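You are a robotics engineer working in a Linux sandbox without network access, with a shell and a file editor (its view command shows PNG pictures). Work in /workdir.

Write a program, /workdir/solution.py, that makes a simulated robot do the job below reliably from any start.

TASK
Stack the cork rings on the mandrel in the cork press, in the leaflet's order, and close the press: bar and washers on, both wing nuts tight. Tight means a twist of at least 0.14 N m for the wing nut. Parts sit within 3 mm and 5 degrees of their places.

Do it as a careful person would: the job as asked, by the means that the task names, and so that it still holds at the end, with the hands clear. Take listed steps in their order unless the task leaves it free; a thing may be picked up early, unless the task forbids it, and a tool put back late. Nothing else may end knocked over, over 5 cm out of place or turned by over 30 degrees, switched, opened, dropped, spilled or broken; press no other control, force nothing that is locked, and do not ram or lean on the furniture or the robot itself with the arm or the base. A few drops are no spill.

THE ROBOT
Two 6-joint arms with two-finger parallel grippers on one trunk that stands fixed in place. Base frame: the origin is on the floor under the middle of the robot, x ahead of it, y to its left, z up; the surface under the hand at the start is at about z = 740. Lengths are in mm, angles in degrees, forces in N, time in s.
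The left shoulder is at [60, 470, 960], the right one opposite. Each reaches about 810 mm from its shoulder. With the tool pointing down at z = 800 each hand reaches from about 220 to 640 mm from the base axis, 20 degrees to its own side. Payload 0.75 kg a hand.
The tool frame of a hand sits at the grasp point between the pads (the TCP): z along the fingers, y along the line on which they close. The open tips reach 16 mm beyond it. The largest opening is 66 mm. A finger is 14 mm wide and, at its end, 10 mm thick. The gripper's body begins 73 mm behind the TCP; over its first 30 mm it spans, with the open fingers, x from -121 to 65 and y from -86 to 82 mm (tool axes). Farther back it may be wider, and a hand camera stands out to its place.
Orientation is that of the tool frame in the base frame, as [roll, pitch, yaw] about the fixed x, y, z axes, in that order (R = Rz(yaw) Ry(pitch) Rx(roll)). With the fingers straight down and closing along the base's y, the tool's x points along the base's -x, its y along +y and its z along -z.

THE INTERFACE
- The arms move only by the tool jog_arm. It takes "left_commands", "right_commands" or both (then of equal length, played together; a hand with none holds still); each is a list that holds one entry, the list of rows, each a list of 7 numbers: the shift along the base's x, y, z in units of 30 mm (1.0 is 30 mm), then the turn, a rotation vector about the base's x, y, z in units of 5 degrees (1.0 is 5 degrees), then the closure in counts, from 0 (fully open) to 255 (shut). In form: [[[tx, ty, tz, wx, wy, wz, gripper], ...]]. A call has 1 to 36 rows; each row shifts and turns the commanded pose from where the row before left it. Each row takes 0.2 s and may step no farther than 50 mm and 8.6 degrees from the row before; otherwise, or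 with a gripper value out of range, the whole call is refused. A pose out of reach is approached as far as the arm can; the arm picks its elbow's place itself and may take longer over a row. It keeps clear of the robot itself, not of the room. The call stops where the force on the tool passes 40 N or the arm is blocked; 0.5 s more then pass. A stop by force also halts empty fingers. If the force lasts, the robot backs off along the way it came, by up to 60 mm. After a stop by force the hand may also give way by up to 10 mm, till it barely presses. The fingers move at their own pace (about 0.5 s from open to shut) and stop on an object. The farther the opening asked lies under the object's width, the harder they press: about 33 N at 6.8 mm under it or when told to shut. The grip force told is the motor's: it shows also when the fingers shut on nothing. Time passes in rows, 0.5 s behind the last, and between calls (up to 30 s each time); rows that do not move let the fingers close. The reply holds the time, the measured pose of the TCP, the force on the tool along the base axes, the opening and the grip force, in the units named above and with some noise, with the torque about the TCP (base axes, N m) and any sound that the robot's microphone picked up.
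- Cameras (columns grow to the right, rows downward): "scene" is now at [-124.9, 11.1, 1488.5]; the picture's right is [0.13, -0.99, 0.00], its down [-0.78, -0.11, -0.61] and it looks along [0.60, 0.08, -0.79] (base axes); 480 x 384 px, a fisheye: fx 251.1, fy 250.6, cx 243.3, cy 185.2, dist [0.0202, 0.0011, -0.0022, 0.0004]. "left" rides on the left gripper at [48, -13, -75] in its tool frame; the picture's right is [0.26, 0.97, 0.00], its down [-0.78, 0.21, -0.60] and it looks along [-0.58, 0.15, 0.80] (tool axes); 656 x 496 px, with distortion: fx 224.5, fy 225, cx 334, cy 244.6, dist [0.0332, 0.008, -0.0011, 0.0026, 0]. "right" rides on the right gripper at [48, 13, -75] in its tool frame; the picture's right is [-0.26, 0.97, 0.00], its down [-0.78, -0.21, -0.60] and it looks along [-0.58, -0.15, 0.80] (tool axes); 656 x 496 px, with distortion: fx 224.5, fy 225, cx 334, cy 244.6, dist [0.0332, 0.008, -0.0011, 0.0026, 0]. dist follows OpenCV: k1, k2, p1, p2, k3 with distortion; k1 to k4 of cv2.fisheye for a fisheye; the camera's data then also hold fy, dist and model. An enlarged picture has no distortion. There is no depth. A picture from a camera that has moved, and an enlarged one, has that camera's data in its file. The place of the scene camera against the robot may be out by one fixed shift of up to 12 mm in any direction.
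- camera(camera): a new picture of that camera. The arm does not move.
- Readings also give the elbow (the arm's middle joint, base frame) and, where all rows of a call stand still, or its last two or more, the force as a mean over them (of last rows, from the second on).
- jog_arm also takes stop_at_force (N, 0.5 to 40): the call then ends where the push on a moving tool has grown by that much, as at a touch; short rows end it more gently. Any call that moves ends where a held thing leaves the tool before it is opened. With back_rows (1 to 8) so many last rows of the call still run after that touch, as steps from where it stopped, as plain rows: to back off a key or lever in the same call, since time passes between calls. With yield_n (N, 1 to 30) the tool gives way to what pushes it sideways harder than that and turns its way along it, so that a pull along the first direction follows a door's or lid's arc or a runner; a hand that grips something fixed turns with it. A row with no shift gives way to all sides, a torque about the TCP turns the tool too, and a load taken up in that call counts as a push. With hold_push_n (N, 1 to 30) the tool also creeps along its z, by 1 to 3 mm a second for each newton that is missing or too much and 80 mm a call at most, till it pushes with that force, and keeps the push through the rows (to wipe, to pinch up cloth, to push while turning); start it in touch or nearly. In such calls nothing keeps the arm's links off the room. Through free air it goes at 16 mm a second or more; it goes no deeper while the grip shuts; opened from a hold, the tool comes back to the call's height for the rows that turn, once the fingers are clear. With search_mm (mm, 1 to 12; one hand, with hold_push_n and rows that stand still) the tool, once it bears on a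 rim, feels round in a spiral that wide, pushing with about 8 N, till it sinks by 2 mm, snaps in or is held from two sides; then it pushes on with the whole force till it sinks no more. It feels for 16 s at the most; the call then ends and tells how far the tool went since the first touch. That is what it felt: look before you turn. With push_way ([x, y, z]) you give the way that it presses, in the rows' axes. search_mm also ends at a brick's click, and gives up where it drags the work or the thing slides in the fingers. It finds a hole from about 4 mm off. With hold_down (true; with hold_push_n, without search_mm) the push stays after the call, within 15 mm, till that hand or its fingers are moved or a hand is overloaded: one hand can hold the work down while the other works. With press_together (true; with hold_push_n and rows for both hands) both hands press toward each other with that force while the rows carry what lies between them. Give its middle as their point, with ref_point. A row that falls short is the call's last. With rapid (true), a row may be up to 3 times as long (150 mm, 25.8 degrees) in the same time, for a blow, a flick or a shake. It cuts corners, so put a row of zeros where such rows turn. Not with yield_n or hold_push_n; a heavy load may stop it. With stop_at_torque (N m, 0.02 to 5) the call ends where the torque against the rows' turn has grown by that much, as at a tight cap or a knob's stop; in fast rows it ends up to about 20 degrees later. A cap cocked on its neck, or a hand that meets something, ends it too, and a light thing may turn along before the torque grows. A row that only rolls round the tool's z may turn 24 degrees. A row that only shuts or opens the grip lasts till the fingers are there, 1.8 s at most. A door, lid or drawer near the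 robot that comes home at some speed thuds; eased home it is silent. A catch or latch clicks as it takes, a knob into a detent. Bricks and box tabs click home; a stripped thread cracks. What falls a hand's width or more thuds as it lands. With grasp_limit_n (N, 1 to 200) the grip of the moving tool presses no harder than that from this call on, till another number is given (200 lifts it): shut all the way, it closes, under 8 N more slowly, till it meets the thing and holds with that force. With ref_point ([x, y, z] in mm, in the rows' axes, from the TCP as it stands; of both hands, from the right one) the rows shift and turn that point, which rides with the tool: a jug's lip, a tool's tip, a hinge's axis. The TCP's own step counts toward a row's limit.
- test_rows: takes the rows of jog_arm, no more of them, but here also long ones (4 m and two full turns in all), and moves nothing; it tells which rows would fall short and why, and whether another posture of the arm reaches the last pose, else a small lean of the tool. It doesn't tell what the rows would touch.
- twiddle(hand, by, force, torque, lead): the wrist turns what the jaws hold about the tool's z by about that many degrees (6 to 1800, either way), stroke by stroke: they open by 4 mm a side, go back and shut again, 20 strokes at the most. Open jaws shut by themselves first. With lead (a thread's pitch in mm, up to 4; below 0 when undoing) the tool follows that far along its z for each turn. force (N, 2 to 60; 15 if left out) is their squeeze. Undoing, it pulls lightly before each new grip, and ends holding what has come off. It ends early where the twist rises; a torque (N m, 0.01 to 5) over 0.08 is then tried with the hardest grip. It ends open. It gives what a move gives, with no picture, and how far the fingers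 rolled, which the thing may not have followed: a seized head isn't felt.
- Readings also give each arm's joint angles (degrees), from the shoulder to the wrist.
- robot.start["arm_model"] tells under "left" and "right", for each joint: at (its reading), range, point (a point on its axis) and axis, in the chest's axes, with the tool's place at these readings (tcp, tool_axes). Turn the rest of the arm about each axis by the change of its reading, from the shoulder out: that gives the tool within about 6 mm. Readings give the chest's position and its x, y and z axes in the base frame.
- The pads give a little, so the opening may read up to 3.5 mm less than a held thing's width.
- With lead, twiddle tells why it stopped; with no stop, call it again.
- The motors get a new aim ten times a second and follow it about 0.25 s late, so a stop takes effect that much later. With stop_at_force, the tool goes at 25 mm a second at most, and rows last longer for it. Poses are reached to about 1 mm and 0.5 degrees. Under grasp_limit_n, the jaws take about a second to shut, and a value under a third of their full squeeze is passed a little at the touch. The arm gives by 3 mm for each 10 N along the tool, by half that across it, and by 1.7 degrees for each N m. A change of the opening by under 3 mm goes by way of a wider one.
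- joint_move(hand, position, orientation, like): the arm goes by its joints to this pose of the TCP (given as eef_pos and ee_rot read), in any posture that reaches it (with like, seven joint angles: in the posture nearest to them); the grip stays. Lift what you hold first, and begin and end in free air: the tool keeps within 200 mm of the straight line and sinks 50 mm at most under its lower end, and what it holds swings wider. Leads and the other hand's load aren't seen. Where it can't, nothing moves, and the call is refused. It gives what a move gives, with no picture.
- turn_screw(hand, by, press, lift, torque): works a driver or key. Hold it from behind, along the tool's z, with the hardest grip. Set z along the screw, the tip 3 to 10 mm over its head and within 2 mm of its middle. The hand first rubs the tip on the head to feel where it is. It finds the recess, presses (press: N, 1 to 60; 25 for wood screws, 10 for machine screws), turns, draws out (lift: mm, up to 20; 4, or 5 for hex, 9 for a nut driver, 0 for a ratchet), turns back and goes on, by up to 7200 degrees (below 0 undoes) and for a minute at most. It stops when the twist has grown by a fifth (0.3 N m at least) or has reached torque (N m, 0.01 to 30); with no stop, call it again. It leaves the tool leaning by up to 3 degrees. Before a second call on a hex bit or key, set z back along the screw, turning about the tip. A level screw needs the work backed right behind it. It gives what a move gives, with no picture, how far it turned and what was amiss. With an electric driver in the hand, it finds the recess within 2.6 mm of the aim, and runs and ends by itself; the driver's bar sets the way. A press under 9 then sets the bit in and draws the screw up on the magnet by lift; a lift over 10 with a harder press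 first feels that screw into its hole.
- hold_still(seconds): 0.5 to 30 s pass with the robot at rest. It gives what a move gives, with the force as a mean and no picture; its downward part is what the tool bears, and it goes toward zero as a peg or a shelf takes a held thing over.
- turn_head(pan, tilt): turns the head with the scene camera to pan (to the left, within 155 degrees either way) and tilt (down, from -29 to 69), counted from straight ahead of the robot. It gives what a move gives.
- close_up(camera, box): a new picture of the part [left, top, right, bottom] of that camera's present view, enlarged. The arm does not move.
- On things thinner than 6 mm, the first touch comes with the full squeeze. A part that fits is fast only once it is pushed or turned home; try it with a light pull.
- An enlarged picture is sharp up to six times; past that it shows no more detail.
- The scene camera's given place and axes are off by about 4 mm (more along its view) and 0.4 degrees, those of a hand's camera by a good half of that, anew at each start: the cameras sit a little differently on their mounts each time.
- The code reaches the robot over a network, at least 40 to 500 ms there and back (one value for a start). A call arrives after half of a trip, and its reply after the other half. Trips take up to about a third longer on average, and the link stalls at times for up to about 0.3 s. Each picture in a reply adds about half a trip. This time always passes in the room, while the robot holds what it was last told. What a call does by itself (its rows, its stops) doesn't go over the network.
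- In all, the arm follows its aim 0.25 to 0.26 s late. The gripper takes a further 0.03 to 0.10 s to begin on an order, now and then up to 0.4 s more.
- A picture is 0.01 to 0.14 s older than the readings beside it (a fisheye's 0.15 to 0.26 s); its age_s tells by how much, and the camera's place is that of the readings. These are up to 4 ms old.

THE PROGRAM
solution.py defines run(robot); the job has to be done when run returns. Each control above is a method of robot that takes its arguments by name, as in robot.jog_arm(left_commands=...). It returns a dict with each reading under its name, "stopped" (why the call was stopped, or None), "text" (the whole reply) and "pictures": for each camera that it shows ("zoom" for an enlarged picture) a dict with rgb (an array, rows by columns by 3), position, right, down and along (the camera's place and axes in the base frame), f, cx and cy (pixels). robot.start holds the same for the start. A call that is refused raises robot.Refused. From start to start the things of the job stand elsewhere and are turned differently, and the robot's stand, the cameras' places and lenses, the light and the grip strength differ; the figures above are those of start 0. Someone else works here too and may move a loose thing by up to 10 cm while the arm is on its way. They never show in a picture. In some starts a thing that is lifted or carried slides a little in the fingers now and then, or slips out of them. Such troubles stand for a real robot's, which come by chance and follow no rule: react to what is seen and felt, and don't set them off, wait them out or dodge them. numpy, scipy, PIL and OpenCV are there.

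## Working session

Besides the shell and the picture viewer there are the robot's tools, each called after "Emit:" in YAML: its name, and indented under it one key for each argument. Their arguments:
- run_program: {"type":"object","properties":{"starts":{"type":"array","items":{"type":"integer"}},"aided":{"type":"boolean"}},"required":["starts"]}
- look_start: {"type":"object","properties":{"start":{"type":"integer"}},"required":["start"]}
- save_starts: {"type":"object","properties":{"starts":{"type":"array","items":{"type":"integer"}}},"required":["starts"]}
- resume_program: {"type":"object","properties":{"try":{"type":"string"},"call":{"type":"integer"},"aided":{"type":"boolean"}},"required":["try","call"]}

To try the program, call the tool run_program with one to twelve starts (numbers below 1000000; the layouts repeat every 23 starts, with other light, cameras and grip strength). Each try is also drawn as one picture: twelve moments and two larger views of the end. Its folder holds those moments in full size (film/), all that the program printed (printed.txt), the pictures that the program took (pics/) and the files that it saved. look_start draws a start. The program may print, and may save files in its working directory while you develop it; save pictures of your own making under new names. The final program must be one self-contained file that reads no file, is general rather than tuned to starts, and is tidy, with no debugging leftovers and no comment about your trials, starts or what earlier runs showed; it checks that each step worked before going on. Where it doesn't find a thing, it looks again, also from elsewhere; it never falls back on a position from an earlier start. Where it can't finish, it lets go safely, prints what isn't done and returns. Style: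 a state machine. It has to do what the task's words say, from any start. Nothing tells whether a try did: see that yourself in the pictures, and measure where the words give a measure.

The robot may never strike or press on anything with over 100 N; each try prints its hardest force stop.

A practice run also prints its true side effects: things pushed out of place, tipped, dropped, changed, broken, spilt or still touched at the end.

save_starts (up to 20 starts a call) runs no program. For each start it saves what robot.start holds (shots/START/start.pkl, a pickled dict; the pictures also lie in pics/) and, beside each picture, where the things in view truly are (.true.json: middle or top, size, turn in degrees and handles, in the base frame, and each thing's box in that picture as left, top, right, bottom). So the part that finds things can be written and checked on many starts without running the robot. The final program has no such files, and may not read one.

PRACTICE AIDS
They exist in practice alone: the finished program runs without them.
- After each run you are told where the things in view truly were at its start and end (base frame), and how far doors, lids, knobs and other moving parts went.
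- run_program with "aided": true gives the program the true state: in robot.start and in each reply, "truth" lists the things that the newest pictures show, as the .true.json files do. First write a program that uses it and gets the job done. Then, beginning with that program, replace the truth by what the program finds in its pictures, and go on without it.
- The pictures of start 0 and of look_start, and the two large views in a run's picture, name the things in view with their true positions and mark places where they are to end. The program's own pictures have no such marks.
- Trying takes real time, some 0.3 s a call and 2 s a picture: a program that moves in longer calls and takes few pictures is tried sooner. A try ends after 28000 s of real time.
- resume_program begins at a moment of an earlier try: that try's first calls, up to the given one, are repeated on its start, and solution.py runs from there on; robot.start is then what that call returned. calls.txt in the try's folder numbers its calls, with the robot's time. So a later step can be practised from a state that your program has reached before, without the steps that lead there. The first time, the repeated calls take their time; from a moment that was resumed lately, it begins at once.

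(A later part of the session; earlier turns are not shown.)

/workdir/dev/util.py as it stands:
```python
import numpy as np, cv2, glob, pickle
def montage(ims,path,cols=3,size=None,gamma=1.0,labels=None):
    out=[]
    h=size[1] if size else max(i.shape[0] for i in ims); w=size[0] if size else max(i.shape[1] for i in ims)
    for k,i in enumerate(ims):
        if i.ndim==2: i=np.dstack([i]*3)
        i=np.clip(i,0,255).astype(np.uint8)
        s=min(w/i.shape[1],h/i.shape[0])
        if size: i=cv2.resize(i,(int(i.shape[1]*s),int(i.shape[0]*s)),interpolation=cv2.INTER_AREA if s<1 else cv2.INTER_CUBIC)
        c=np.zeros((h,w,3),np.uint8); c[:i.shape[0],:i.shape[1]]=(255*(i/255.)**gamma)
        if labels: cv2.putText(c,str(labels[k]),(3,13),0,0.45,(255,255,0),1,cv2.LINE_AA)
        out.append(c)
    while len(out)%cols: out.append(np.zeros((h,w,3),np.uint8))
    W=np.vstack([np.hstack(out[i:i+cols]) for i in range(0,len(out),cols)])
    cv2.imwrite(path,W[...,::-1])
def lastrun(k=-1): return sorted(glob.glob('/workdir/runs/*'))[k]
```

```bash
cd /workdir; cat src/e_kinematics.py src/f_arm.py
```

```text
# ---------------------------------------------------------------------------------------------
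# The arm's kinematics, and how its true pose differs from its readings.
# ---------------------------------------------------------------------------------------------

SIDES = {"left": 1, "right": -1}
UPPER_ARM, FOREARM, HAND = np.array([59.55, 0, 300]), 300.0, 199.7
JOINT_LOW, JOINT_HIGH = np.array([-100, -95, 26, -160, 15, -165]), np.array([100, 66, 170, 160, 118, 165])


def shoulder(side):
    return np.array([60.0, 470.0 * SIDES[side], 960.0])


def links(side, q):
    """The frames of the upper arm, the forearm and the tool at the joint angles q."""
    upper = frame(shoulder(side), rot_z(q[0]) @ rot_y(q[1]))
    fore = upper @ frame(UPPER_ARM, rot_y(q[2]) @ rot_z(q[3]))
    return upper, fore, fore @ frame(FOREARM * UP, rot_y(q[4]) @ rot_z(q[5])) @ frame(HAND * UP)


def forward(side, q):
    return links(side, q)[2]


def solve(side, pose):
    """The joint angles for a tool pose; the arm stretched toward it if it is out of reach."""
    wrist = pose[:3, 3] - HAND * pose[:3, 2] - shoulder(side)
    a, d = np.linalg.norm(UPPER_ARM), np.linalg.norm(wrist)
    lean = angle_between(wrist, UP)
    inner, outer = (np.degrees(np.arccos(np.clip((u * u + d * d - v * v) / (2 * u * d), -1, 1)))
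                    for u, v in ((a, FOREARM), (FOREARM, a)))
    pitch = lean - inner - angle_between(UPPER_ARM, UP)
    hand = (rot_z(heading(wrist)) @ rot_y(lean + outer)).T @ pose[:3, :3]
    return np.array([heading(wrist), pitch, lean + outer - pitch, heading(hand[:, 2]),
                     angle_between(hand[:, 2], UP), heading([-hand[2, 0], hand[2, 1]])])


def strain(q):
    """What a posture costs: near zero when it is easy, infinite beyond the joints' ranges."""
    slack = np.minimum(q - JOINT_LOW, JOINT_HIGH - q)
    if slack.min() < 0:
        return np.inf
    return np.exp(-slack / 8).sum() + 2 * np.exp(-slack[2] / 12) + (q[3] / 150) ** 2 + (q[5] / 220) ** 2


def pointing(azimuth, tilt):
    """Tool axes that point down and, by tilt, toward the azimuth, with the hand's camera trailing."""
    return rot_z(azimuth) @ rot_y(180 - tilt)


class Calibration:
    """A Kalman filter for where one hand and its camera truly are, given the arm's readings."""

    OFFSET, SAG, BASE, MOUNT, LOCAL = (slice(6 * k, 6 * k + 6) for k in range(5))
    SPREAD = np.array([3, 3, 3, 3, 3, 3, 0.01, 0.6, 0.8, 2, 2, 2, 12, 12, 8, 0.2, 0.2, 0.01,
                       2.5, 2.5, 2.5, 0.22, 0.22, 0.22, 0.6, 0.6, 0.6, 0.15, 0.15, 0.15])
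    PICTURE_NOISE = np.diag([0.4, 0.4, 0.4, 0.1, 0.1, 0.1]) ** 2

    def __init__(self, side, mount):
        self.side, self.mount = side, mount
        self.x, self.covariance = np.zeros(30), np.diag(self.SPREAD ** 2)
        self.posture = np.zeros(6)

    def weight_torques(self, q):
        upper, fore, tool = links(self.side, q)
        wrist = apply(fore, FOREARM * UP)
        pitch_axis = (tool[:3, :3] @ rot_z(-q[5]))[:, 1]
        joints = [(upper[:3, 3], upper[:3, 1]), (fore[:3, 3], upper[:3, 1]),
                  (wrist, fore[:3, 2]), (wrist, pitch_axis), (wrist, tool[:3, 2])]
        masses = [(apply(tool, [-20, 0, -110]), 0.7), ((fore[:3, 3] + wrist) / 2, 0.6),
                  (apply(upper, UPPER_ARM / 2), 0.8)]
        return np.array([0] + [sum(0.0098 * mass * (axis[1] * (place - point)[0] - axis[0] * (place - point)[1])
                                   for place, mass in masses[:count])
                               for (point, axis), count in zip(joints, (3, 2, 1, 1, 1))])

    def tool(self, q, x=None):
        """The true tool pose at the joint readings q."""
        x = self.x if x is None else x
        pose = forward(self.side, q + x[self.OFFSET] + x[self.SAG] * self.weight_torques(q))
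        base = frame(shoulder(self.side))
        return nudged(nudged(base, x[self.BASE]) @ inverse(base) @ pose, x[self.LOCAL] * self.kinship(q))

    def camera(self, q, x=None):
        x = self.x if x is None else x
        return self.tool(q, x) @ nudged(self.mount, x[self.MOUNT])

    def joints(self, pose, rounds=4):
        """The joint readings at which the tool truly has that pose."""
        q = solve(self.side, pose)
        for _ in range(rounds):
            q = solve(self.side, nudged(forward(self.side, q), difference(pose, self.tool(q))))
        return q

    def kinship(self, q):
        """How much of the small error that was last seen still holds at the posture q."""
        return np.exp(-np.sum(((q - self.posture) / 45) ** 2))

    def expect(self, q):
        """Move on to the posture q: the camera's slope by the parameters and its pose's covariance."""
        kept = np.ones(30)
        kept[self.LOCAL], self.posture = min(self.kinship(q), 0.97), q
        self.x = self.x * kept
        self.covariance = self.covariance * np.outer(kept, kept) + np.diag((1 - kept ** 2) * self.SPREAD ** 2)
        camera = self.camera(q)
        slope = jacobian(lambda x: difference(self.camera(q, x), camera), self.x, np.full(30, 0.01))[1]
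        return slope, slope @ self.covariance @ slope.T + self.PICTURE_NOISE

    def learn(self, slope, miss, noise):
        gain = self.covariance @ slope.T @ np.linalg.inv(slope @ self.covariance @ slope.T + noise)
        self.x = self.x + gain @ miss
        self.covariance = self.covariance - gain @ slope @ self.covariance

    def register_mount(self, items, offsets):
        """Learn from (view, finger) pairs, each finger at its offset from the tool; tells whether they fit."""
        view, fits = items[0][0], []
        _, pixels, normals = map(np.concatenate, zip(*(view.outline(shape, offset)
                                                       for (_, shape), offset in zip(items[:2], offsets))))
        peak = np.subtract(cv2.minMaxLoc(blur(view.votes(pixels, normals, 90), 3))[3], 90)
        across = -self.mount[:3, :2] @ peak / view.scale(np.zeros(3))
        for depth in (-4, 0, 4):
            guess = np.r_[across + depth * self.mount[:3, 2], 0, 0, 0]
            fit = snap(items, lambda x: [self.mount @ inverse(nudged(self.mount, guess + x)) @ offset
                                         for offset in offsets], [3, 3, 3, 0.2, 0.2, 0.2], (14, 9, 6, 4, 3, 2))
            fits.append((fit, guess + fit.x))
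        fit, mount = max(fits, key=lambda f: f[0].score)
        if fit.score > 0.4:
            self.learn(np.eye(30)[self.MOUNT], mount - self.x[self.MOUNT],
                       np.linalg.inv(fit.information / 20 + 1e-3 * np.eye(6)))
        return fit.score > 0.4

    def register(self, view, q, landmarks, solids):
        """Learn from a wide picture of known things; tells whether they were recognised."""
        slope, covariance = self.expect(q)
        view.pose = self.camera(q)
        fit, pose = find_camera(view, covariance, landmarks, solids)
        if fit is None:
            return False
        noise = np.linalg.inv(fit.information / 12 + 1e-4 * np.eye(6)) + self.PICTURE_NOISE
        miss = difference(pose, view.pose)
        if miss @ np.linalg.solve(covariance + noise, miss) > 60:
            return False
        self.learn(slope, miss, noise)
        view.pose = self.camera(q)
        return True


def find_camera(view, covariance, landmarks, solids):
    """The camera pose, within that covariance, from which the landmarks meet the picture's edges."""
    seen = [(thing, view.outline(thing.shape, thing.pose, solids, border=25)) for thing in landmarks]
    seen = [(thing, outline) for thing, outline in seen if len(outline[0]) > 10]
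    if not seen:
        return None, None
    points = np.concatenate([apply(thing.pose, outline[0]) for thing, outline in seen]) - view.eye
    a, b = np.concatenate([outline[2] for _, outline in seen]).T
    chance = np.random.default_rng(0)
    some = chance.permutation(len(points))[:300]
    points, twice = points[some], np.c_[a * a - b * b, 2 * a * b][some]
    root = np.linalg.cholesky(covariance).T
    doubt = np.radians(np.sqrt(np.trace(covariance[3:, 3:]))) * view.focal[0]
    trials, start = np.zeros((1, 6)), view.pose
    for blurring, spread, count in ((3, 1.2, 8000), (2, 3 / doubt, 3000), (1, 1.5 / doubt, 1500))[int(doubt < 4):]:
        if doubt > 1.5:
            spread = 1.2 if len(trials) == 1 else min(spread, 0.5)
            trials = trials[chance.integers(len(trials), size=count)] + spread * chance.normal(size=(count, 6)) @ root
            grain, scores = blur(view.grain, blurring), []
            for lot in np.split(trials, count // 250):
                axes = Rotation.from_rotvec(lot[:, 3:], degrees=True).as_matrix() @ start[:3, :3]
                met = view.sample(grain, view.pixel((points - lot[:, None, :3]) @ axes))
                scores.extend(np.maximum((met * twice).sum(2), 0).sum(1))
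            trials = trials[np.argsort(scores)[:-41:-1]]
    sigma, fits = 2 * np.sqrt(np.diag(covariance)), []
    for trial in trials[:30:10]:
        view.pose = nudged(start, trial)
        fit = snap([(view, thing.shape) for thing, _ in seen],
                   lambda x: [view.pose @ inverse(nudged(view.pose, x)) @ thing.pose for thing, _ in seen],
                   sigma, (4, 2.5, 1.5) if doubt > 4 else (2, 1.5), solids)
        fits.append((fit, nudged(view.pose, fit.x)))
    view.pose = start
    fit, pose = max(fits, key=lambda f: f[0].evidence)
    return (fit, pose) if fit.score > 0.33 and fit.count > 80 else (None, None)


# ---------------------------------------------------------------------------------------------
# One arm: its body, its motions and its camera.
# ---------------------------------------------------------------------------------------------

WIDEST, TIP = 66.0, 16.0


def block(xs, ys, zs):
    return Shape(1).box(xs, ys, zs, drawn=False).solids[0]


def finger_shape(side):
    """A finger in the tool's axes, with the inner edge of its tip at y = 0."""
    def section(back):
        xs, ys = (-1.5 - 0.357 * back, 8.5 + 0.193 * back), (0.101 * back - 0.1, min(1.6 + 0.451 * back, 26))
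        return np.array([(xs[i], side * ys[k], TIP - back) for i, k in ((0, 0), (1, 0), (1, 1), (0, 1))])

    tip, near, pocket = section(0), section(22), np.array([2.25, side * 1.7, -1.74])
    shape = Shape(1.0).draw(segment(tip[0], tip[1], 0.8), *(segment(tip[k], near[k], 1) for k in range(3)),
                            *(segment(pocket, pocket + 0.6 * (near[k] - tip[k]), 1.3) for k in range(2)))
    shape.solids.append(Solid(np.concatenate([tip, section(54), section(72), section(72) - 17 * UP])))
    return shape


FINGERS = {side: finger_shape(side) for side in (-1, 1)}
HAND_BODY = [block((-35, 30), (-84, 84), (-105, -73)), block((28, 65), (-30, 30), (-100, -73)),
             block((-121, -35), (-32, 32), (-160, -97)), block((-40, 35), (-45, 45), (-225, -105))]
FOREARM_BODY = block((-30, 30), (-35, 35), (0, FOREARM))


def fingers(tool, opening):
    return [shape.solids[0].at(tool @ frame([0, side * opening / 2, 0])) for side, shape in FINGERS.items()]


class Obstacles:
    """Solids standing on the table, to be kept clear of."""

    def __init__(self, solids):
        self.solids = list(solids)
        self.low, self.high = (np.array([getattr(s, end) for s in self.solids]).reshape(-1, 3)
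                               for end in ("low", "high"))

    def gap(self, solid, enough, floor=True):
        """The solid's distance from the nearest of them, up to enough; without floor, all under it is ignored."""
        near = (np.maximum(self.low - solid.high, solid.low - self.high) < enough).all(1)
        near &= floor | (self.high[:, 2] > solid.low[2] + 1)
        above = solid.low[2] - TABLE
        return min(enough, above if floor or above < -1 else enough,
                   *(solid.gap(self.solids[k]) for k in np.flatnonzero(near)))

    def room(self, side, tool, opening, enough=20, floor=True):
        """The free room round the fingers, and round the rest of the hand and the forearm."""
        forearm = FOREARM_BODY.at(links(side, solve(side, tool))[1])
        return (min(self.gap(solid, enough, floor) for solid in fingers(tool, opening)),
                min(self.gap(solid, enough) for solid in (forearm, *(s.at(tool) for s in HAND_BODY))))


class Arm:
    """Moves one hand to true poses. The joints stick, so their slack is tracked and taken up."""

    SLACK = np.array([0.12, 0.85, 0.4, 0.1, 0.13, 0.13])

    def __init__(self, robot, side):
        self.robot, self.side = robot, side
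        self.read(robot.start)
        self.lens = View.of(robot.start["pictures"][side])
        self.calibration = Calibration(side, inverse(forward(side, self.q)) @ self.lens.pose)
        self.slack, self.closure = np.zeros(6), 0
        self.load = None   # the thing in the fingers, in the tool's frame

    def read(self, reply):
        self.q = np.array(reply[f"{self.side}_joint angles"], float)[[0, 1, 3, 4, 5, 6]]
        self.q[[0, 3, 5]] *= -SIDES[self.side]
        self.opening, self.squeeze = reply[f"{self.side}_opening"], reply[f"{self.side}_finger_force"]
        self.force, self.torque = (np.array(reply[f"{self.side}_{key}"]) for key in ("wrist_force", "ft_torque"))
        self.stopped = reply.get("stopped")

    @property
    def pose(self):
        return self.calibration.tool(self.q)

    @property
    def held(self):
        """The thing in the fingers, in the base frame."""
        return Thing(self.load.kind, self.pose @ self.load.pose)

    def jog(self, steps, **options):
        """Play steps (shift in mm, turn in degrees) of the commanded pose; tells whether all were played."""
        rows = [[*map(float, np.divide(step, [30, 30, 30, 5, 5, 5])), self.closure] for step in steps]
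        for lot in np.array_split(np.arange(len(rows)), -(-len(rows) // 36)):
            self.read(self.robot.jog_arm(**{f"{self.side}_commands": [[rows[k] for k in lot]]}, **options))
            if self.stopped:
                self.slack = np.zeros(6)
                return False
        return True

    def follow(self, postures, rest=2, touch=False, **options):
        """Go through these postures, one to a row, each joint's command leading it by its slack."""
        start, lead, steps = self.q, self.slack, []
        aim = forward(self.side, start + lead)
        for before, posture in zip([start, *postures], postures):
            lead = np.clip(lead + 25 * (posture - before), -self.SLACK, self.SLACK)
            step, aim = difference(forward(self.side, posture + lead), aim), forward(self.side, posture + lead)
            parts = int(max(np.linalg.norm(step[:3]) / 48, np.linalg.norm(step[3:]) / 8.4)) + 1
            steps += [step / parts] * parts
        done = self.jog(steps + [np.zeros(6)] * rest, **options)
        if done:
            behind = lead + postures[-1] - self.q
            moved = np.abs(self.q - start) > 0.25
            self.slack = behind if touch else np.where(moved, lead, np.clip(behind, -self.SLACK, self.SLACK))
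        return done

    @staticmethod
    def eased(count):
        share = np.arange(1, count + 1) / count
        return 0.3 * share + 0.7 * share * share * (3 - 2 * share)

    def swing_to(self, q, pace=30):
        """Go straight in joint space, by about pace mm a row."""
        way = difference(forward(self.side, q), forward(self.side, self.q))
        length = max(np.linalg.norm(way[:3]), 5 * np.linalg.norm(way[3:]), 3 * np.abs(q - self.q).max())
        return self.follow([self.q + share * (q - self.q) for share in self.eased(int(length / pace) + 2)])

    def glide(self, pose, pace=8, **options):
        """Go straight to a true tool pose, by about pace mm a row."""
        start, goal = forward(self.side, self.q), forward(self.side, self.calibration.joints(pose))
        way = difference(goal, start)
        count = int(max(np.linalg.norm(way[:3]), 3 * np.linalg.norm(way[3:])) / pace) + 1
        shares = np.arange(1, count + 1) / count if options else self.eased(count)
        return self.follow([solve(self.side, nudged(start, share * way)) for share in shares], **options)

    def levers(self, point, rise):
        """The joint changes that shift a point of the hand by 1 mm along each axis, sparing the sticky joints."""
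        def travel(q):
            return difference(forward(self.side, q) @ frame(point), forward(self.side, self.q) @ frame(point))

        weights = np.array([10, 10, 10 * rise, 1, 1, 1])[:, None]
        free = [0, 1, 3, 4, 5] if rise else [0, 3, 4, 5]
        slope = jacobian(travel, self.q, np.full(6, 0.01))[1][:, free] * weights
        change = np.zeros((6, 3))
        change[free] = np.linalg.solve(slope.T @ slope + 0.3 * np.eye(len(free)), (slope * weights)[:3].T)
        return change

    def trim(self, shift, point, rise=False, **options):
        """Shift a point of the hand a little; the hand may lean for it."""
        return self.follow([self.q + self.levers(point, rise) @ shift], **options)

    def arc(self, point):
        """How a point of the hand moves for each degree that the shoulder alone lowers it."""
        return apply(self.calibration.tool(self.q + np.eye(6)[1]), point) - apply(self.pose, point)

    def sink(self, depth, point, stir=0, pace=2):
        """Press a point of the hand softly down with the shoulder, stirring by up to stir mm."""
        shares = np.linspace(0, 1, 31 if stir else int(abs(depth) / pace) + 2)[1:]
        down, sideways = np.eye(6)[1] * -depth / self.arc(point)[2], self.levers(point, False)
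        radii = stir * np.sqrt(np.maximum(np.sin(np.pi * shares), 0))
        return self.follow([self.q + down * share ** (0.6 if stir else 1) + sideways @ rot_z(55 * k)[:, 0] * radius
                            for k, (share, radius) in enumerate(zip(shares, radii))], touch=True)

    def settle(self, pose, point=(0, 0, 0), level=0.5, height=1.0, tries=8):
        """Bring the hand to a true pose, with that point of it to within level and height mm."""
        for _ in range(tries):
            miss = difference(pose @ frame(point), self.pose @ frame(point))
            if np.linalg.norm(miss[:3]) > 4 or np.linalg.norm(miss[3:]) > 1.6:
                done = self.glide(pose, 5)
            elif np.hypot(*miss[:2]) > level or abs(miss[2]) > height:
                done = self.trim(miss[:3], point, abs(miss[2]) > 0.6 * height)
            else:
                return True
            if not done:
                return False
        return np.linalg.norm(miss[:3]) < 2 * (level + height)

    def grip(self, opening, **options):
        """Set the fingers' opening; 0 shuts them on whatever is between them."""
        self.closure = int(round(255 * np.clip(1 - opening / WIDEST, 0, 1)))
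        return self.jog([np.zeros(6)] * 4, **options)

    def clear_way(self, postures, obstacles, margin):
        """Whether the hand and its load keep clear on straight joint moves through these postures."""
        for a, b in zip(postures, postures[1:]):
            length = 8 * np.abs(b - a)[:3].max() + 3 * np.abs(b - a)[3:].max()
            for share in np.linspace(0, 1, int(length / 15) + 2):
                q = a + share * (b - a)
                tool = self.calibration.tool(q)
                away = min(np.linalg.norm(difference(tool, self.calibration.tool(end))[:3])
                           for end in (postures[0], postures[-1]))
                need = min(margin, 0.25 * away - 2)
                load = Thing(self.load.kind, tool @ self.load.pose).solids if self.load else []
                if min(*obstacles.room(self.side, tool, self.opening, margin),
                       *(obstacles.gap(solid, margin) for solid in load)) < need:
                    return False
        return True

    def raised(self, q, z, drawn_in=0):
        """A posture like q with the tool at least at the height z, drawn in as far as that takes."""
        tool = forward(self.side, q)
        inward = unit((shoulder(self.side) - tool[:3, 3]) * [1, 1, 0])
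        for back in range(drawn_in, 300, 20):
            above = solve(self.side, shifted(tool, max(z - tool[2, 3], 0) * UP + back * inward))
            if above[2] > JOINT_LOW[2] + 5:
                break
        if np.abs(above - q)[[3, 5]].max() > 60:
            above[[3, 5]] = q[[3, 5]]
        return np.clip(above, JOINT_LOW, JOINT_HIGH)

    def route(self, goal, obstacles):
        """The shortest of a few ways up, over and down to the goal posture that keeps clear."""
        def lifts(q):
            return [[]] + [[self.raised(q, z, back)] for z in (830, 900, 990, 1060, 1130) for back in (0, 100)]

        def length(way):
            return sum(np.linalg.norm((b - a) * [1, 1, 1, 0.4, 0.4, 0.3]) + 5 for a, b in zip(way, way[1:]))

        ways = sorted(([self.q, *up, *down, goal] for up in lifts(self.q) for down in lifts(goal)), key=length)
        for margin in (25, 10):
            for way in ways:
                if self.clear_way(way, obstacles, margin):
                    return way[1:]
        return None

    def travel(self, pose, obstacles):
        """Go to a true tool pose through free air; tells whether the hand got there."""
        way = self.route(self.calibration.joints(pose), obstacles)
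        if way is None or not all(self.swing_to(q, 22 if self.load else 30) for q in way):
            return False
        return np.linalg.norm(difference(pose, self.pose)[:3]) < 4 or self.glide(pose)

    def look(self, points=None, border=0):
        """A picture from the hand: wide, or enlarged to hold these points and border mm round them."""
        self.lens.pose = self.calibration.camera(self.q)
        if points is None:
            view = View.of(self.robot.camera(camera=self.side)["pictures"][self.side])
        else:
            pixels, size = self.lens.project(points), np.array(self.lens.rgb.shape[1::-1])
            extent = np.ptp(pixels, axis=0) + 2 * border * self.lens.scale(np.mean(points, 0))
            half = size / 2 * np.clip((extent / size).max(), 1 / 5, 0.8)
            middle = np.clip((pixels.min(0) + pixels.max(0)) / 2, half, size - half)
            box = [int(round(value)) for value in (*(middle - half), *(middle + half))]
            view = View.of(self.robot.close_up(camera=self.side, box=box)["pictures"]["zoom"])
        view.pose = self.lens.pose
        view.blinds = fingers(self.pose, self.opening) + (self.held.solids if self.load and points is None else [])
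        return view

    def find_fingers(self):
        """Learn how the camera sits on the hand from how it sees the fingertips."""
        items, offsets = [], []
        for opening in (26, WIDEST):
            self.grip(opening)
            view = self.look(apply(self.pose, [[0, -opening / 2, 0], [0, opening / 2, 0]]), 22)
            view.pose, view.blinds = self.calibration.mount, []
            items += [(view, shape) for shape in FINGERS.values()]
            offsets += [frame([0, side * self.opening / 2, 0]) for side in FINGERS]
        return self.calibration.register_mount(items, offsets)
```

```bash
cd /workdir; cat src/g_plan.py src/h_job.py dev/x3.py dev/hooks.py dev/mk.sh dev/lib.py dev/show.py
```

```text
# ---------------------------------------------------------------------------------------------
# Choosing how to take a part and how to set it down.
# ---------------------------------------------------------------------------------------------

CORNER = np.array([8.5, 0, TIP])   # the fingertips' corner on the camera's side
WIDTH = {"mandrel": 6, "bar": 30, "washer": 23, "nut": 14, **dict.fromkeys(RINGS, 31)}
PINCH_HEIGHT = {"mandrel": 50, "bar": 3, "washer": 0, "nut": 1.2, "burl": 2, "plain": 2, "red": 0.7, "green": 0.7}
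TURNS = {"bar": (-90, 90), "nut": (0, 180)}
BACK_OFF = 45


def pinch(kind, turn, tilt, higher=0):
    """The tool's pose in the frame of a part that it holds."""
    lift, axes = PINCH_HEIGHT[kind] + higher, pointing(0, tilt)
    behind = min(-5 * axes[0, 0], 0.35 * (HEIGHT[kind] - lift) / np.tan(np.radians(max(tilt, 1))))
    return frame(axes=rot_z(turn)) @ frame([-behind, 0, lift - HEIGHT[kind] / 2] - axes @ CORNER, axes)


def backed(tool, distance):
    return tool @ frame(-distance * UP)


def crowding(rooms):
    """What it costs to have so little room round the fingers and the hand."""
    finger, body = np.min(rooms, 0)
    return np.inf if finger < 0.5 or body < 4 else 2 * np.exp(-finger / 2.5) + 3 * np.exp(-body / 7)


def cheapest(options, extra):
    """The best of (cost, option) pairs, once the dear extra cost is added: (cost, option)."""
    best = (np.inf, None)
    for cost, option in sorted(options, key=lambda pair: pair[0]):
        if cost >= best[0]:
            break
        best = min(best, (cost + extra(option), option), key=lambda pair: pair[0])
    return best


@dataclass(frozen=True, eq=False)
class Grasp:
    side: str
    grip: np.ndarray   # the tool in the part's frame
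    opening: float


@dataclass(frozen=True, eq=False)
class Seat:
    """Where a part is to end, and how far above that it meets its rod or hole."""
    pose: np.ndarray
    depth: float
    turns: tuple = tuple(range(0, 360, 10))

    def at(self, height, turn=0):
        return self.pose @ frame(height * UP, rot_z(turn))


def plan_pick(arm, part, tilt, obstacles):
    """The best way for this arm to take the part with that tilt: (cost, grasp)."""
    options = []
    for turn in TURNS.get(part.kind, range(0, 360, 15)):
        for higher in (0, 1.5, 3) if part.tilt > 4 and part.kind != "washer" else (0,):
            grip = pinch(part.kind, turn, tilt, higher)
            ends = [strain(arm.calibration.joints(backed(part.pose @ grip, back), 1)) for back in (0, BACK_OFF)]
            for play in (7, 4):
                options.append((max(ends) + 0.2 * higher + 0.15 * (7 - play),
                                Grasp(arm.side, grip, WIDTH[part.kind] + 2 * play)))

    def extra(grasp):
        return crowding([obstacles.room(arm.side, backed(part.pose @ grasp.grip, back), grasp.opening, floor=False)
                         for back in (0, 20)])

    return cheapest(options, extra)


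def descent(side, kind, grip, seat, turn, obstacles):
    """How near to its seat the hand can bring the part, and what that costs: (cost, height)."""
    heights = np.linspace(seat.depth, 0, int(seat.depth / 12) + 2)
    best, rooms = (np.inf, None), []
    for height in heights:
        tool = seat.at(height, turn) @ grip
        rooms.append(obstacles.room(side, tool, WIDTH[kind] + 8, floor=False))
        cost = crowding(rooms) + strain(solve(side, tool)) / 4
        if cost == np.inf:
            break
        if height == 0 or kind in RINGS and height < seat.depth:
            best = min(best, (cost + (height / 55) ** 2, height))
    return best


def plan_place(arm, kind, grip, seat, obstacles):
    """The best turn about its axis with which to bring the part to its seat: (cost, turn)."""
    options = [(strain(arm.calibration.joints(seat.at(seat.depth + 20, turn) @ grip, 1)), turn) for turn in seat.turns]
    return cheapest(options, lambda turn: descent(arm.side, kind, grip, seat, turn, obstacles)[0])


# ---------------------------------------------------------------------------------------------
# The job.
# ---------------------------------------------------------------------------------------------

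ORDER = ("mandrel", "burl", "burl", "red", "plain", "plain", "plain", "green", "plain", "plain", "plain",
         "red", "burl", "bar", "washer", "washer", "nut", "nut")
HOLE_DEPTH = 26.0


class Job:
    def __init__(self, robot):
        self.robot = robot
        self.arms = {side: Arm(robot, side) for side in SIDES}
        self.fixtures, self.placed, self.loose = [], [], []

    @property
    def things(self):
        return self.fixtures + self.placed + self.loose

    @property
    def press(self):
        return self.fixtures[0]

    def obstacles(self, but=None):
        return Obstacles(solids_of(self.things, but))

    @staticmethod
    def parking(arm):
        return frame([230, 440 * SIDES[arm.side], 1090], pointing(0, 0))

    def park(self, arm):
        return arm.travel(self.parking(arm), self.obstacles())

    def plan_view(self):
        self.robot.turn_head(pan=0, tilt=48)
        return make_plan([View.of(self.robot.close_up(camera="scene", box=[u, v, u + 84, v + 84])["pictures"]["zoom"])
                          for v in (105, 182) for u in range(36, 345, 77)])

    def survey(self):
        for arm in self.arms.values():
            arm.swing_to(solve(arm.side, self.parking(arm)))
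        survey = Survey(self.plan_view())
        self.fixtures = survey.fixtures()
        self.loose = survey.parts(self.fixtures, ORDER)

    def register(self, arm, landmarks=None):
        landmarks = landmarks or [thing for thing in self.things
                                  if thing.kind in FIXTURES[:3] or thing.kind in RINGS and thing.tilt < 4]
        return arm.calibration.register(arm.look(), arm.q, landmarks, solids_of(self.things))

    def calibrate(self, arm):
        x, y, _ = self.press.place
        sign = SIDES[arm.side]
        for k, (dx, dy, z, azimuth, tilt, roll) in enumerate(((-170, 170, 1030, 0, 0, 0), (-120, 230, 1010, -55, 20, 10),
                                               (-190, 60, 1010, 25, 15, -25), (-120, 200, 930, -20, 40, 0))):
            place = [max(x + dx, 280), sign * np.clip(sign * y + dy, 0, 450), z]
            arm.travel(frame(place, pointing(sign * azimuth, tilt) @ rot_z(sign * roll)), self.obstacles())
            if k == 0:
                log('fingers', arm.find_fingers())
            log('reg', self.register(arm))
        self.park(arm)

    def seat(self, kind):
        if kind == "mandrel":
            return Seat(self.press.pose @ frame((BLOCK_TOP - HOLE_DEPTH + HEIGHT[kind] / 2) * UP), HOLE_DEPTH)
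        level = BLOCK_TOP + sum(HEIGHT[thing.kind] for thing in self.placed if thing.kind in (*RINGS, "bar"))
        return Seat(self.press.pose @ frame((level + HEIGHT[kind] / 2) * UP), BLOCK_TOP - HOLE_DEPTH + HEIGHT["mandrel"] - level)

    def choose(self, kind, tilts=(15, 25, 35, 43), sides=SIDES):
        seat, obstacles, options = self.seat(kind), self.obstacles(), []
        for side in sides:
            for tilt in tilts:
                cost, turn = plan_place(self.arms[side], kind, pinch(kind, 0, tilt), seat, obstacles)
                options += [(cost, (part, side, tilt)) for part in self.loose if part.kind == kind]
        grasps = {}

        def extra(option):
            part, side, tilt = option
            cost, grasps[option] = plan_pick(self.arms[side], part, tilt, self.obstacles(part))
            return cost

        cost, option = cheapest(options, extra)
        log('choose', kind, cost, option and option[1:], option and option[0].place)
        return option[0], grasps[option]

    def sight(self, arm, part, reach):
        if part.kind == "mandrel":
            view = arm.look([part.place - 60 * UP], 30 + reach)
            found = best_match(view, "stand", [frame(part.place)], reach, [4, 4, 1, 0.2, 0.2, 0], ())[1]
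            found = Thing(part.kind, found.pose, found.score)
        else:
            view = arm.look([part.place], {"bar": 85}.get(part.kind, 20) + reach)
            found = best_match(view, part.kind, [part.pose], reach, [4, 4, 2, 3, 3, 6], solids_of(self.things, part))[1]
        log('sight', found.score, difference(found.pose, part.pose), found.place); shot(view, [found], 'sight')
        self.loose[self.loose.index(part)] = found
        return found

    def pick(self, part, grasp):
        arm = self.arms[grasp.side]
        arm.grip(grasp.opening)
        log('travel', arm.travel(backed(part.pose @ grasp.grip, BACK_OFF), self.obstacles()))
        before = arm.pose
        log('reg', self.register(arm), difference(arm.pose, before))
        grip = inverse(part.pose) @ (part.pose @ grasp.grip)
        for back in (15, 0):
            old, part = part, self.sight(arm, part, 12 if back else 4)
            if part.kind not in TURNS:
                grip = frame(axes=rot_z(heading(part.pose[:3, :3].T @ old.pose[:3, 0]))) @ grip
            tool = backed(part.pose @ grip, back)
            arm.glide(tool)
        log('settle', arm.settle(tool, [3.5, 0, TIP], 0.9, 0.8), difference(arm.pose, tool), arm.force)
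        arm.grip(0)
        log('gripped', arm.opening, arm.squeeze, arm.force)
        pose = inverse(arm.pose) @ part.pose
        pose[1, 3] = 0
        arm.load = arm.taken = Thing(part.kind, pose)
        self.loose.remove(part)
        return arm

    def inspect(self, arm):
        kind, guess = arm.load.kind, arm.taken.pose
        focus = apply(arm.pose @ guess, -70 * UP if kind == "mandrel" else 0 * UP)
        view = arm.look([focus], 85 if kind == "bar" else 24)
        view.pose, view.blinds = inverse(arm.pose) @ view.pose, fingers(np.eye(4), arm.opening)
        pivot = frame([3.5, 0, 14])
        sigma = [0.3, 0.4, 0.3, 1, 1, 0.1] if kind == "mandrel" else [2, 0.5, 2, 3, 8, 3]

        def place(x):
            return [pivot @ nudged(np.eye(4), x) @ inverse(pivot) @ guess]

        fit = snap([(view, SHAPES[kind])], place, sigma, (12, 8, 5, 3, 2))
        arm.load = Thing(kind, place(fit.x)[0], fit.score)
        log('inspect', fit.score, fit.x, arm.opening); shot(view, [arm.load], 'held')
def thread(job, arm, seat):
    kind = arm.load.kind; LOW = -HEIGHT[kind] / 2 * UP
    cost, turn = plan_place(arm, kind, inverse(arm.load.pose), seat, job.obstacles()); log('place', cost, turn)
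    log(arm.travel(seat.at(seat.depth + 25, turn) @ inverse(arm.load.pose), job.obstacles()))
    before = arm.pose; log(job.register(arm, [job.press]), difference(arm.pose, before)); job.inspect(arm); save(job, 'hover')
    if kind in RINGS:
        m = job.placed[0]; v = arm.look([apply(m.pose, 80 * UP)], 25); v.blinds += arm.held.solids; base = m.pose @ frame(-75 * UP)
        place = lambda x: [nudged(base, np.r_[0, 0, x[2], x[:2], 0]) @ frame(75 * UP)]
        fit = snap([(v, m.shape)], place, [1.2, 1.2, .05], (20, 12, 8, 5, 3, 2)); m = job.placed[0] = Thing('mandrel', place(fit.x)[0]); shot(v, [m, arm.held, job.press], 'rod')
        log('rod', fit.score, fit.x, apply(m.pose, 88 * UP) - job.press.place)
        mouth = apply(m.pose, 88 * UP)
    else: mouth = apply(seat.at(seat.depth), LOW)
    def foot(): return apply(arm.load.pose, LOW)
    def where(): return apply(arm.held.pose, LOW) - mouth
    def see(tag):
        v = arm.look([mouth, apply(arm.held.pose, LOW)], 22); shot(v, [job.press, arm.held] + job.placed[:1], tag); log(tag, where(), arm.force, arm.opening, 'tilt', arm.held.tilt, 'slack', arm.slack)
    a = arm.arc(foot()); a /= -a[2]
    goal = frame(mouth - 5 * a - LOW, seat.at(0, turn)[:3, :3]) @ inverse(arm.load.pose)
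    arm.glide(shifted(goal, 2 * UP), 6)
    for k in range(5):
        w = where(); m = -(w + w[2] * a); log('miss', m, w)
        if np.linalg.norm(m) < 0.6: break
        arm.trim(m, foot())
    see('aligned'); save(job, 'aligned')
    arm.sink(where()[2] + 10, foot()); see('sink')
    for stir in (1.5, 2.5):
        if where()[2] < -5: break
        arm.sink(where()[2] + 12, foot(), stir); see('stir')
    if where()[2] > -5: raise SystemExit
    save(job, 'entered')
    height = descent(arm.side, kind, inverse(arm.load.pose), seat, turn, job.obstacles())[1]; log('height', height)
    arm.glide(seat.at(height, turn) @ inverse(arm.load.pose), 8, touch=True); see('down')
    if height == 0:
        arm.sink(max(where()[2] + seat.depth, 0) + 10, foot()); see('home')
    save(job, 'home')
    arm.grip(WIDTH[kind] + 10); log('released', arm.force); arm.load = None; job.placed.append(Thing(kind, seat.pose))
    if kind == 'mandrel': arm.glide(backed(arm.pose, 70), 12)
    else: arm.glide(shifted(arm.pose, 60 * unit((arm.pose[:3, 2] * [-1, -1, 0])) + 30 * UP), 12)
    v = arm.look([seat.pose[:3, 3]], 50); shot(v, [job.press] + job.placed, 'after')
def run(robot):
    job = load(robot, '013_start1/ck/0044*'); robot = job.robot
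    for kind in ORDER[:4]:
        part, grasp = job.choose(kind)
        for a in job.arms.values():
            if a.side != grasp.side and span(a.pose[:3, 3], job.parking(a)[:3, 3]) > 30: job.park(a)
        arm = job.pick(part, grasp)
        arm.glide(shifted(arm.pose, (45 if kind == 'mandrel' else 25) * UP), 6); job.inspect(arm); save(job, 'lifted')
        try: thread(job, arm, job.seat(kind))
        except SystemExit: return
        save(job, 'placed')


# ===== dev hooks =====
import pickle, os, time, resource, glob, traceback
np.set_printoptions(precision=2, suppress=True, linewidth=220)
T0 = time.time()
class Counter:
    def __init__(self, robot, n=0): self._r, self.n, self.t, self.last = robot, n, 0, None
    def __getattr__(self, name):
        f = getattr(self._r, name)
        if name in ('start', 'Refused'): return f
        def call(**kw):
            self.n += 1; r = f(**kw); self.t = r.get('t', self.t); self.last = r
            extra = [l for l in r['text'].splitlines() if l.split(':')[0] not in r and not l.startswith(('picture', 'Picture'))]
            if r.get('stopped') or 'sound' in r['text'].lower() or 'heard' in r['text'].lower(): log('   !', name, r.get('stopped'), '|'.join(extra)[:400], r.get('sound', ''))
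            return r
        return call
CUR = {}
def log(*a):
    r = CUR.get('robot')
    with open('log.txt', 'a') as f: print(f'[{r.n if r else 0} {r.t if r else 0:.0f}s]', *[round(float(x), 2) if isinstance(x, (float, np.floating)) else x for x in a], file=f)
def save(job, tag):
    class P(pickle.Pickler):
        def persistent_id(self, o):
            if o is job.robot: return 'robot'
            if isinstance(o, type) and globals().get(o.__name__) is o: return o.__name__
            if isinstance(o, np.ndarray) and o.ndim == 3 and o.dtype == np.uint8: return 'img%d,%d' % o.shape[:2]
    os.makedirs('ck', exist_ok=True)
    with open(f'ck/{job.robot.n:04d}_{tag}.pkl', 'wb') as f: P(f).dump(job)
    log('== checkpoint', tag)
def load(robot, path):
    path = sorted(glob.glob('/workdir/runs/' + path))[-1]
    c = CUR['robot'] = Counter(robot, int(os.path.basename(path)[:4]))
    class U(pickle.Unpickler):
        def persistent_load(self, k): return c if k == 'robot' else np.zeros((*eval(k[3:]), 3), np.uint8) if k.startswith('img') else globals()[k]
    job = U(open(path, 'rb')).load()
    for a in job.arms.values():
        if f'{a.side}_opening' in robot.start: a.read(robot.start)
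    return job
def shot(view, things, tag, gamma=0.8):
    im = (255 * (view.rgb / 255.) ** gamma).astype(np.uint8)
    for i, t in enumerate(things):
        if t is None: continue
        for u in view.outline(t.shape, t.pose, solids_of([x for x in things if x is not None], t))[1]: cv2.circle(im, tuple(np.round(u * 8).astype(int)), 6, ((0,255,255),(255,0,255),(0,255,0))[i % 3], -1, cv2.LINE_AA, 3)
    os.makedirs('ov', exist_ok=True); cv2.imwrite(f'ov/{CUR["robot"].n:04d}_{tag.replace(" ", "")}.jpg', im[..., ::-1])
#!/bin/bash
# usage: mk.sh main.py
cat /workdir/src/[a-y]_*.py "$@" > /workdir/solution.py; python3 -m py_compile /workdir/solution.py && wc -l /workdir/solution.py
import glob, pickle, sys, time, json
for _f in sorted(glob.glob('/workdir/src/[a-y]_*.py')):
    exec(compile(open(_f).read(), _f, 'exec'), globals())
from util import montage, lastrun
np.set_printoptions(precision=2, suppress=True, linewidth=200)
def overlay(view, pts, box=None, k=2, cols=((0,255,255),(255,0,255),(0,255,0),(255,255,0)), gamma=1.0):
    im = view.rgb
    if box is None: box = (0, 0, im.shape[1], im.shape[0])
    box = [int(b) for b in box]
    M = np.float32([[k,0,-box[0]*k+(k-1)/2],[0,k,-box[1]*k+(k-1)/2]])
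    im = cv2.warpAffine(im, M, (int((box[2]-box[0])*k), int((box[3]-box[1])*k)), flags=cv2.INTER_CUBIC)
    im = (255*(np.clip(im,0,255)/255.)**gamma).astype(np.uint8)
    for i, P in enumerate(pts):
        for u in (np.asarray(P).reshape(-1,2)-box[:2])*k+(k-1)/2:
            if np.abs(u).max()<1e4: cv2.circle(im, tuple(np.round(u*8).astype(int)), 6, cols[i%len(cols)], -1, cv2.LINE_AA, 3)
    return im
exec(open('/workdir/dev/hooks.py').read())
class _R: start={}
def ck(path): return load(_R(),path)
def pic(path):
    f=sorted(glob.glob('/workdir/runs/'+path+'*.json'))[-1]; j=json.load(open(f)); j['rgb']=cv2.imread(f[:-4]+'png')[...,::-1]; return View.of(j)
def log(*a): print(*a)
import sys,glob,cv2,os
from util import *
# usage: show.py run_glob [pattern] [from] [to] [cols]
a=sys.argv[1:]; R=sorted(glob.glob('/workdir/runs/'+(a[0] if a else '*')))[-1]
F=[f for f in sorted(glob.glob(R+'/ov/*'+(a[1] if len(a)>1 else '')+'*')) if len(a)<3 or int(a[2])<=int(os.path.basename(f)[:4])<=int(a[3])]
cols=int(a[4]) if len(a)>4 else 3; w={2:656,3:560,4:440,5:360,6:300}[cols]
montage([cv2.imread(f)[...,::-1] for f in F],'/workdir/pics/a.jpg',cols,(w,int(w*.765)),labels=[os.path.basename(f)[:-4] for f in F]); print(R,len(F))
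```

```bash
cd /workdir; ls runs | tail -20; cat runs/017_start1/log.txt | tail -40; ls runs/017_start1/ov runs/016_start1/ov; cat shots/1/pics/*scene*.true.json | head -c 3000
```

```text
009_start4
010_start11
010_start4
010_start9
011_start12
011_start13
011_start14
011_start15
012_start16
012_start17
012_start18
012_start19
012_start20
012_start21
012_start22
013_start1
014_start1
015_start1
016_start1
017_start1
[67 152s] zero [ 65.4  45.9  72.6 -51.8  48.3  92.4] [0.53 2.14 4.47] [-0.2 -2.7  1. ]
[68 154s] zero [ 65.4  45.9  72.6 -51.8  48.3  92.4] [0.53 2.14 4.47] [-1.1 -3.4  0.9]
[69 155s] zero [ 65.4  45.9  72.6 -51.8  48.3  92.4] [0.53 2.14 4.47] [-1.7 -2.4  1.5]
[70 156s] zero [ 65.4  45.9  72.6 -51.8  48.3  92.4] [0.53 2.14 4.47] [-1.9 -4.   1.2]
[71 157s] zero [ 65.4  46.   72.6 -51.8  48.3  92.4] [0.4  1.85 3.43] [-0.4 -1.8  0.1]
[72 159s] still [ 65.4  46.   72.6 -51.8  48.3  92.4] [0.4  1.85 3.43] [-1.3 -1.1  2.3]
[73 160s] still [ 65.4  46.   72.6 -51.8  48.3  92.4] [0.4  1.85 3.43] [ 0.  -1.9  2.1]
[74 162s] still [ 65.4  46.   72.6 -51.9  48.3  92.4] [0.68 1.84 3.63] [-0.2 -2.3  2.7]
[74 162s] [ 0.74 -0.01 -0.68]
[75 162s] moved [3.83 1.8  0.73] [-0.2 -2.3  2.7] 5.1 tilt 0.2 slack [ 0.05  0.65  0.4  -0.1  -0.13  0.05]
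[77 165s] lifted [3.57 2.01 0.92] [ 1.9  4.6 -2.5] 5.1 tilt 0.29 slack [ 0.05 -1.33  0.5  -0.3  -0.23 -0.05]
[77 165s] miss [-1.44 -3.23  0.  ] [3.57 2.01 0.92]
[78 166s] miss [ 0.34 -0.92  0.  ] [ 1.8  -0.28  1.01]
[79 168s] miss [ 0.77 -0.16  0.  ] [ 1.32 -1.15  0.62]
[80 169s] miss [0.99 0.21 0.  ] [ 1.07 -1.59  0.43]
[81 171s] miss [-0.38  0.73  0.  ] [ 2.55 -1.87  1.24]
[83 172s] off [ 3.59 -0.53  2.43] [ 2.3  5.4 -1.7] 5.1 tilt 0.38 slack [ 0.12 -0.65  0.4  -0.1  -0.11  0.13]
[83 172s] == checkpoint off
[84 191s] t: 191.4
left_eef_pos: [225.0, 438.3, 1089.3]
left_ee_rot: [-176.4, -1.0, -176.8]
left_wrist_force: [0.1, 0.0, -0.1]
left_mean force: [0.34, -0.1, 0.04]
left_ft_torque: [-0.01, 0.0, 0.02]
left_opening: 66.3
left_finger_force: 0.1
left_joint angles: [6.2, -35.7, 0.0, 116.1, 3.8, 100.1, 10.1]
left_elbow: [-66.8, 484.4, 1237.9]
right_eef_pos: [412.4, 17.5, 835.4]
right_ee_rot: [174.9, 45.6, -178.6]
right_wrist_force: [0.8, -4.5, 11.2]
right_mean force: [0.46, 0.89, 9.29]
right_ft_torque: [-0.28, -0.32, -0.21]
right_opening: 5.1
right_finger_force: 33.2
right_joint angles: [65.8, 45.3, 0.0, 75.7, -56.6, 46.4, 98.7]
right_elbow: [163.1, -237.8, 1125.3]
right joints allow a turn about the tool's z
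[85 191s] search [ 4.47  2.03 -1.08] [ 0.8 -4.5 11.2] 5.1 tilt 2.98 slack [ 0.12 -0.65  0.4  -0.1  -0.11  0.13]
[85 191s] == checkpoint searched
runs/016_start1/ov:
0049_sight.jpg
0051_sight.jpg
0055_held.jpg
0060_held.jpg
0065_aligned.jpg
0067_sink.jpg
0069_stir.jpg
0071_stir.jpg

runs/017_start1/ov:
0075_moved.jpg
0077_lifted.jpg
0083_off.jpg
0085_search.jpg
{"time_s": 0.0, "things": [{"name": "burl cork ring", "centre": [591.0, 445.0, 746.0], "size": [31.0, 31.0, 13.0], "yaw": -141.0, "tilt": 0, "foot_top_z": [740.0, 753.0], "box": [81, 112, 89, 120]}, {"name": "burl cork ring", "centre": [327.0, 75.0, 746.0], "size": [31.0, 31.0, 13.0], "yaw": 105.0, "tilt": 0, "foot_top_z": [740.0, 753.0], "box": [173, 137, 182, 147]}, {"name": "trim cork ring", "centre": [318.0, 133.0, 743.0], "size": [31.0, 31.0, 6.0], "yaw": -108.0, "tilt": 0, "foot_top_z": [740.0, 746.0], "box": [157, 145, 167, 155]}, {"name": "plain cork ring", "centre": [270.0, 236.0, 746.0], "size": [31.0, 31.0, 13.0], "yaw": -123.0, "tilt": 0, "foot_top_z": [740.0, 753.0], "box": [131, 165, 140, 174]}, {"name": "plain cork ring", "centre": [461.0, 520.0, 746.0], "size": [31.0, 31.0, 13.0], "yaw": 109.0, "tilt": 0, "foot_top_z": [740.0, 753.0], "box": [64, 143, 73, 152]}, {"name": "plain cork ring", "centre": [340.0, 275.0, 757.0], "size": [31.0, 31.0, 13.0], "yaw": -125.0, "tilt": 12, "foot_top_z": [748.0, 767.0], "box": [117, 148, 127, 159]}, {"name": "trim cork ring", "centre": [514.0, 100.0, 743.0], "size": [31.0, 31.0, 6.0], "yaw": 40.0, "tilt": 0, "foot_top_z": [740.0, 746.0]}, {"name": "plain cork ring", "centre": [424.0, 126.0, 750.0], "size": [31.0, 31.0, 13.0], "yaw": -13.0, "tilt": 15, "foot_top_z": [739.0, 761.0], "box": [155, 119, 164, 128]}, {"name": "plain cork ring", "centre": [552.0, 176.0, 746.0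], "size": [31.0, 31.0, 13.0], "yaw": 104.0, "tilt": 0, "foot_top_z": [740.0, 753.0], "box": [140, 98, 149, 107]}, {"name": "plain cork ring", "centre": [319.0, 469.0, 746.0], "size": [31.0, 31.0, 13.0], "yaw": -150.0, "tilt": 0, "foot_top_z": [740.0, 753.0], "box": [74, 171, 82, 181]}, {"name": "trim cork ring", "centre": [569.0, 304.0, 743.0], "size": [31.0, 31.0, 6.0], "yaw": -55.0, "tilt": 0, "foot_top_z": [740.0, 746.0], "box": [111, 107, 119, 114]}, {"name": "burl cork ring", "centre": [474.0, 390.0, 758.0], "size": [31.0, 31.0, 13.0], "yaw": 86.0, "tilt": 14, "foot_top_z": [747.0, 769.0], "box": [90, 128, 98, 138]}, {"name": "steel mandrel", "centre": [460.0, -324.0, 836.0], "size": [6.0, 6.0, 176.0], "yaw": 97.0, "tilt": 0, "foot_top_z": [748.0, 924.0], "box": [274, 53, 283, 84]}, {"name": "press bar", "centre": [504.0, -145.0, 752.0], "size": [156.0, 30.0, 14.0], "yaw": 47.0, "tilt": 4, "foot_top_z": [740.0, 765.0], "box": [207, 80, 247, 98]}, {"name": "wide washer", "centre": [385.0, -373.0, 746.0], "size": [23.0, 23.0, 2.0], "yaw": -90.0, "tilt": 27, "foot_top_z": [740.0, 753.0]}, {"name": "wide washer", "centre": [333.0, -96.0, 741.0], "size": [23.0, 23.0, 2.0], "yaw": 90.0, "tilt": 0, "foot_top_z": [740.0, 742.0]}]}
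```

View /workdir/start0/pics/000_scene.png

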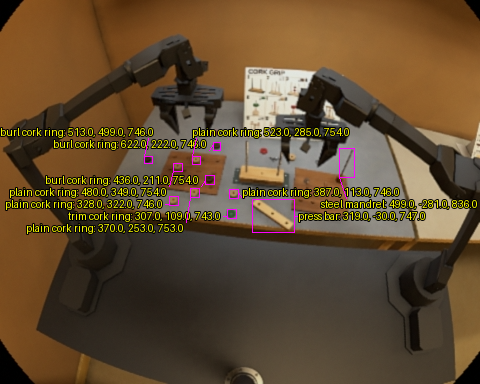

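```bash
cd /workdir; cat runs/016_start1/log.txt | cut -c1-220; ls runs/016_start1/pics; python3 - <<'E'
import sys; sys.path.insert(0,'dev')
from util import *
import cv2,glob
F=sorted(glob.glob('runs/016_start1/pics/*zoom*.png'))
montage([cv2.imread(f)[...,::-1] for f in F[:6]],'/workdir/pics/a.jpg',3,(600,454),labels=[f[-16:] for f in F[:6]])
E
```

```text
[44 0s] choose mandrel 1.43 ('right', 43) [ 462.07 -330.    836.03]
[47 115s] travel True
[48 115s] reg True [-1.72  1.62 -2.16 -0.16  0.71  0.49]
[49 115s] sight 0.69 [-0.01 -1.15  1.27 -0.09 -0.18 -0.  ] [ 462.05 -331.15  837.3 ]
[51 119s] sight 0.65 [ 0.12  0.35  0.63  0.07 -0.06 -0.  ] [ 462.17 -330.8   837.94]
[52 121s] settle True [-0.35 -0.23  0.24 -0.06 -0.1   0.09] [ 0.5 -0.7  2.3]
[53 123s] gripped 4.4 33.4 [ 0.6 -1.3  4.4]
[55 126s] inspect 0.46 [ 0.01  0.17 -0.16  0.08  1.25 -0.  ] 4.4
[55 126s] == checkpoint lifted
[55 126s] place 0.72 260
[58 143s] True
[59 143s] True [ 0.59  0.75  0.56  0.05 -0.07  0.03]
[60 143s] inspect 0.58 [ 0.04  0.2  -0.25  0.09  1.65 -0.  ] 4.4
[60 143s] == checkpoint hover
[61 146s] miss [-0.8 -0.2 -0. ] [1.78 2.32 8.15]
[62 147s] miss [ 0.53  0.59 -0.  ] [0.02 0.58 4.54]
[63 149s] miss [-0.06  1.26 -0.  ] [ 0.46 -0.4   3.31]
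[64 150s] miss [ 0.14 -0.21 -0.  ] [0.33 1.22 3.89]
[65 150s] aligned [0.33 1.22 3.89] [-1.5 -3.4  1.5] 4.9 tilt 0.18 slack [ 0.05  0.65  0.4  -0.1  -0.13  0.05]
[65 150s] == checkpoint aligned
[67 153s] sink [1.15 2.42 2.73] [-3.1 -7.3  9. ] 4.9 tilt 0.53 slack [-0.05  1.89  0.5   0.6   0.07 -0.05]
[69 161s] stir [3.4  4.15 3.56] [-2.8 -6.7 12.2] 4.9 tilt 1.04 slack [-0.12  1.97  0.9   0.6   0.13  0.07]
[71 169s] stir [5.06 6.75 3.35] [-2.2 -2.5 10.6] 4.9 tilt 1.66 slack [-0.22  1.94  0.8   0.9   0.33 -0.23]
064_right.json
064_right.png
065_zoom.json
065_zoom.png
067_zoom.json
067_zoom.png
072_zoom.json
072_zoom.png
077_right.json
077_right.png
078_zoom.json
078_zoom.png
084_zoom.json
084_zoom.png
086_zoom.json
086_zoom.png
089_zoom.json
089_zoom.png
091_zoom.json
091_zoom.png
```

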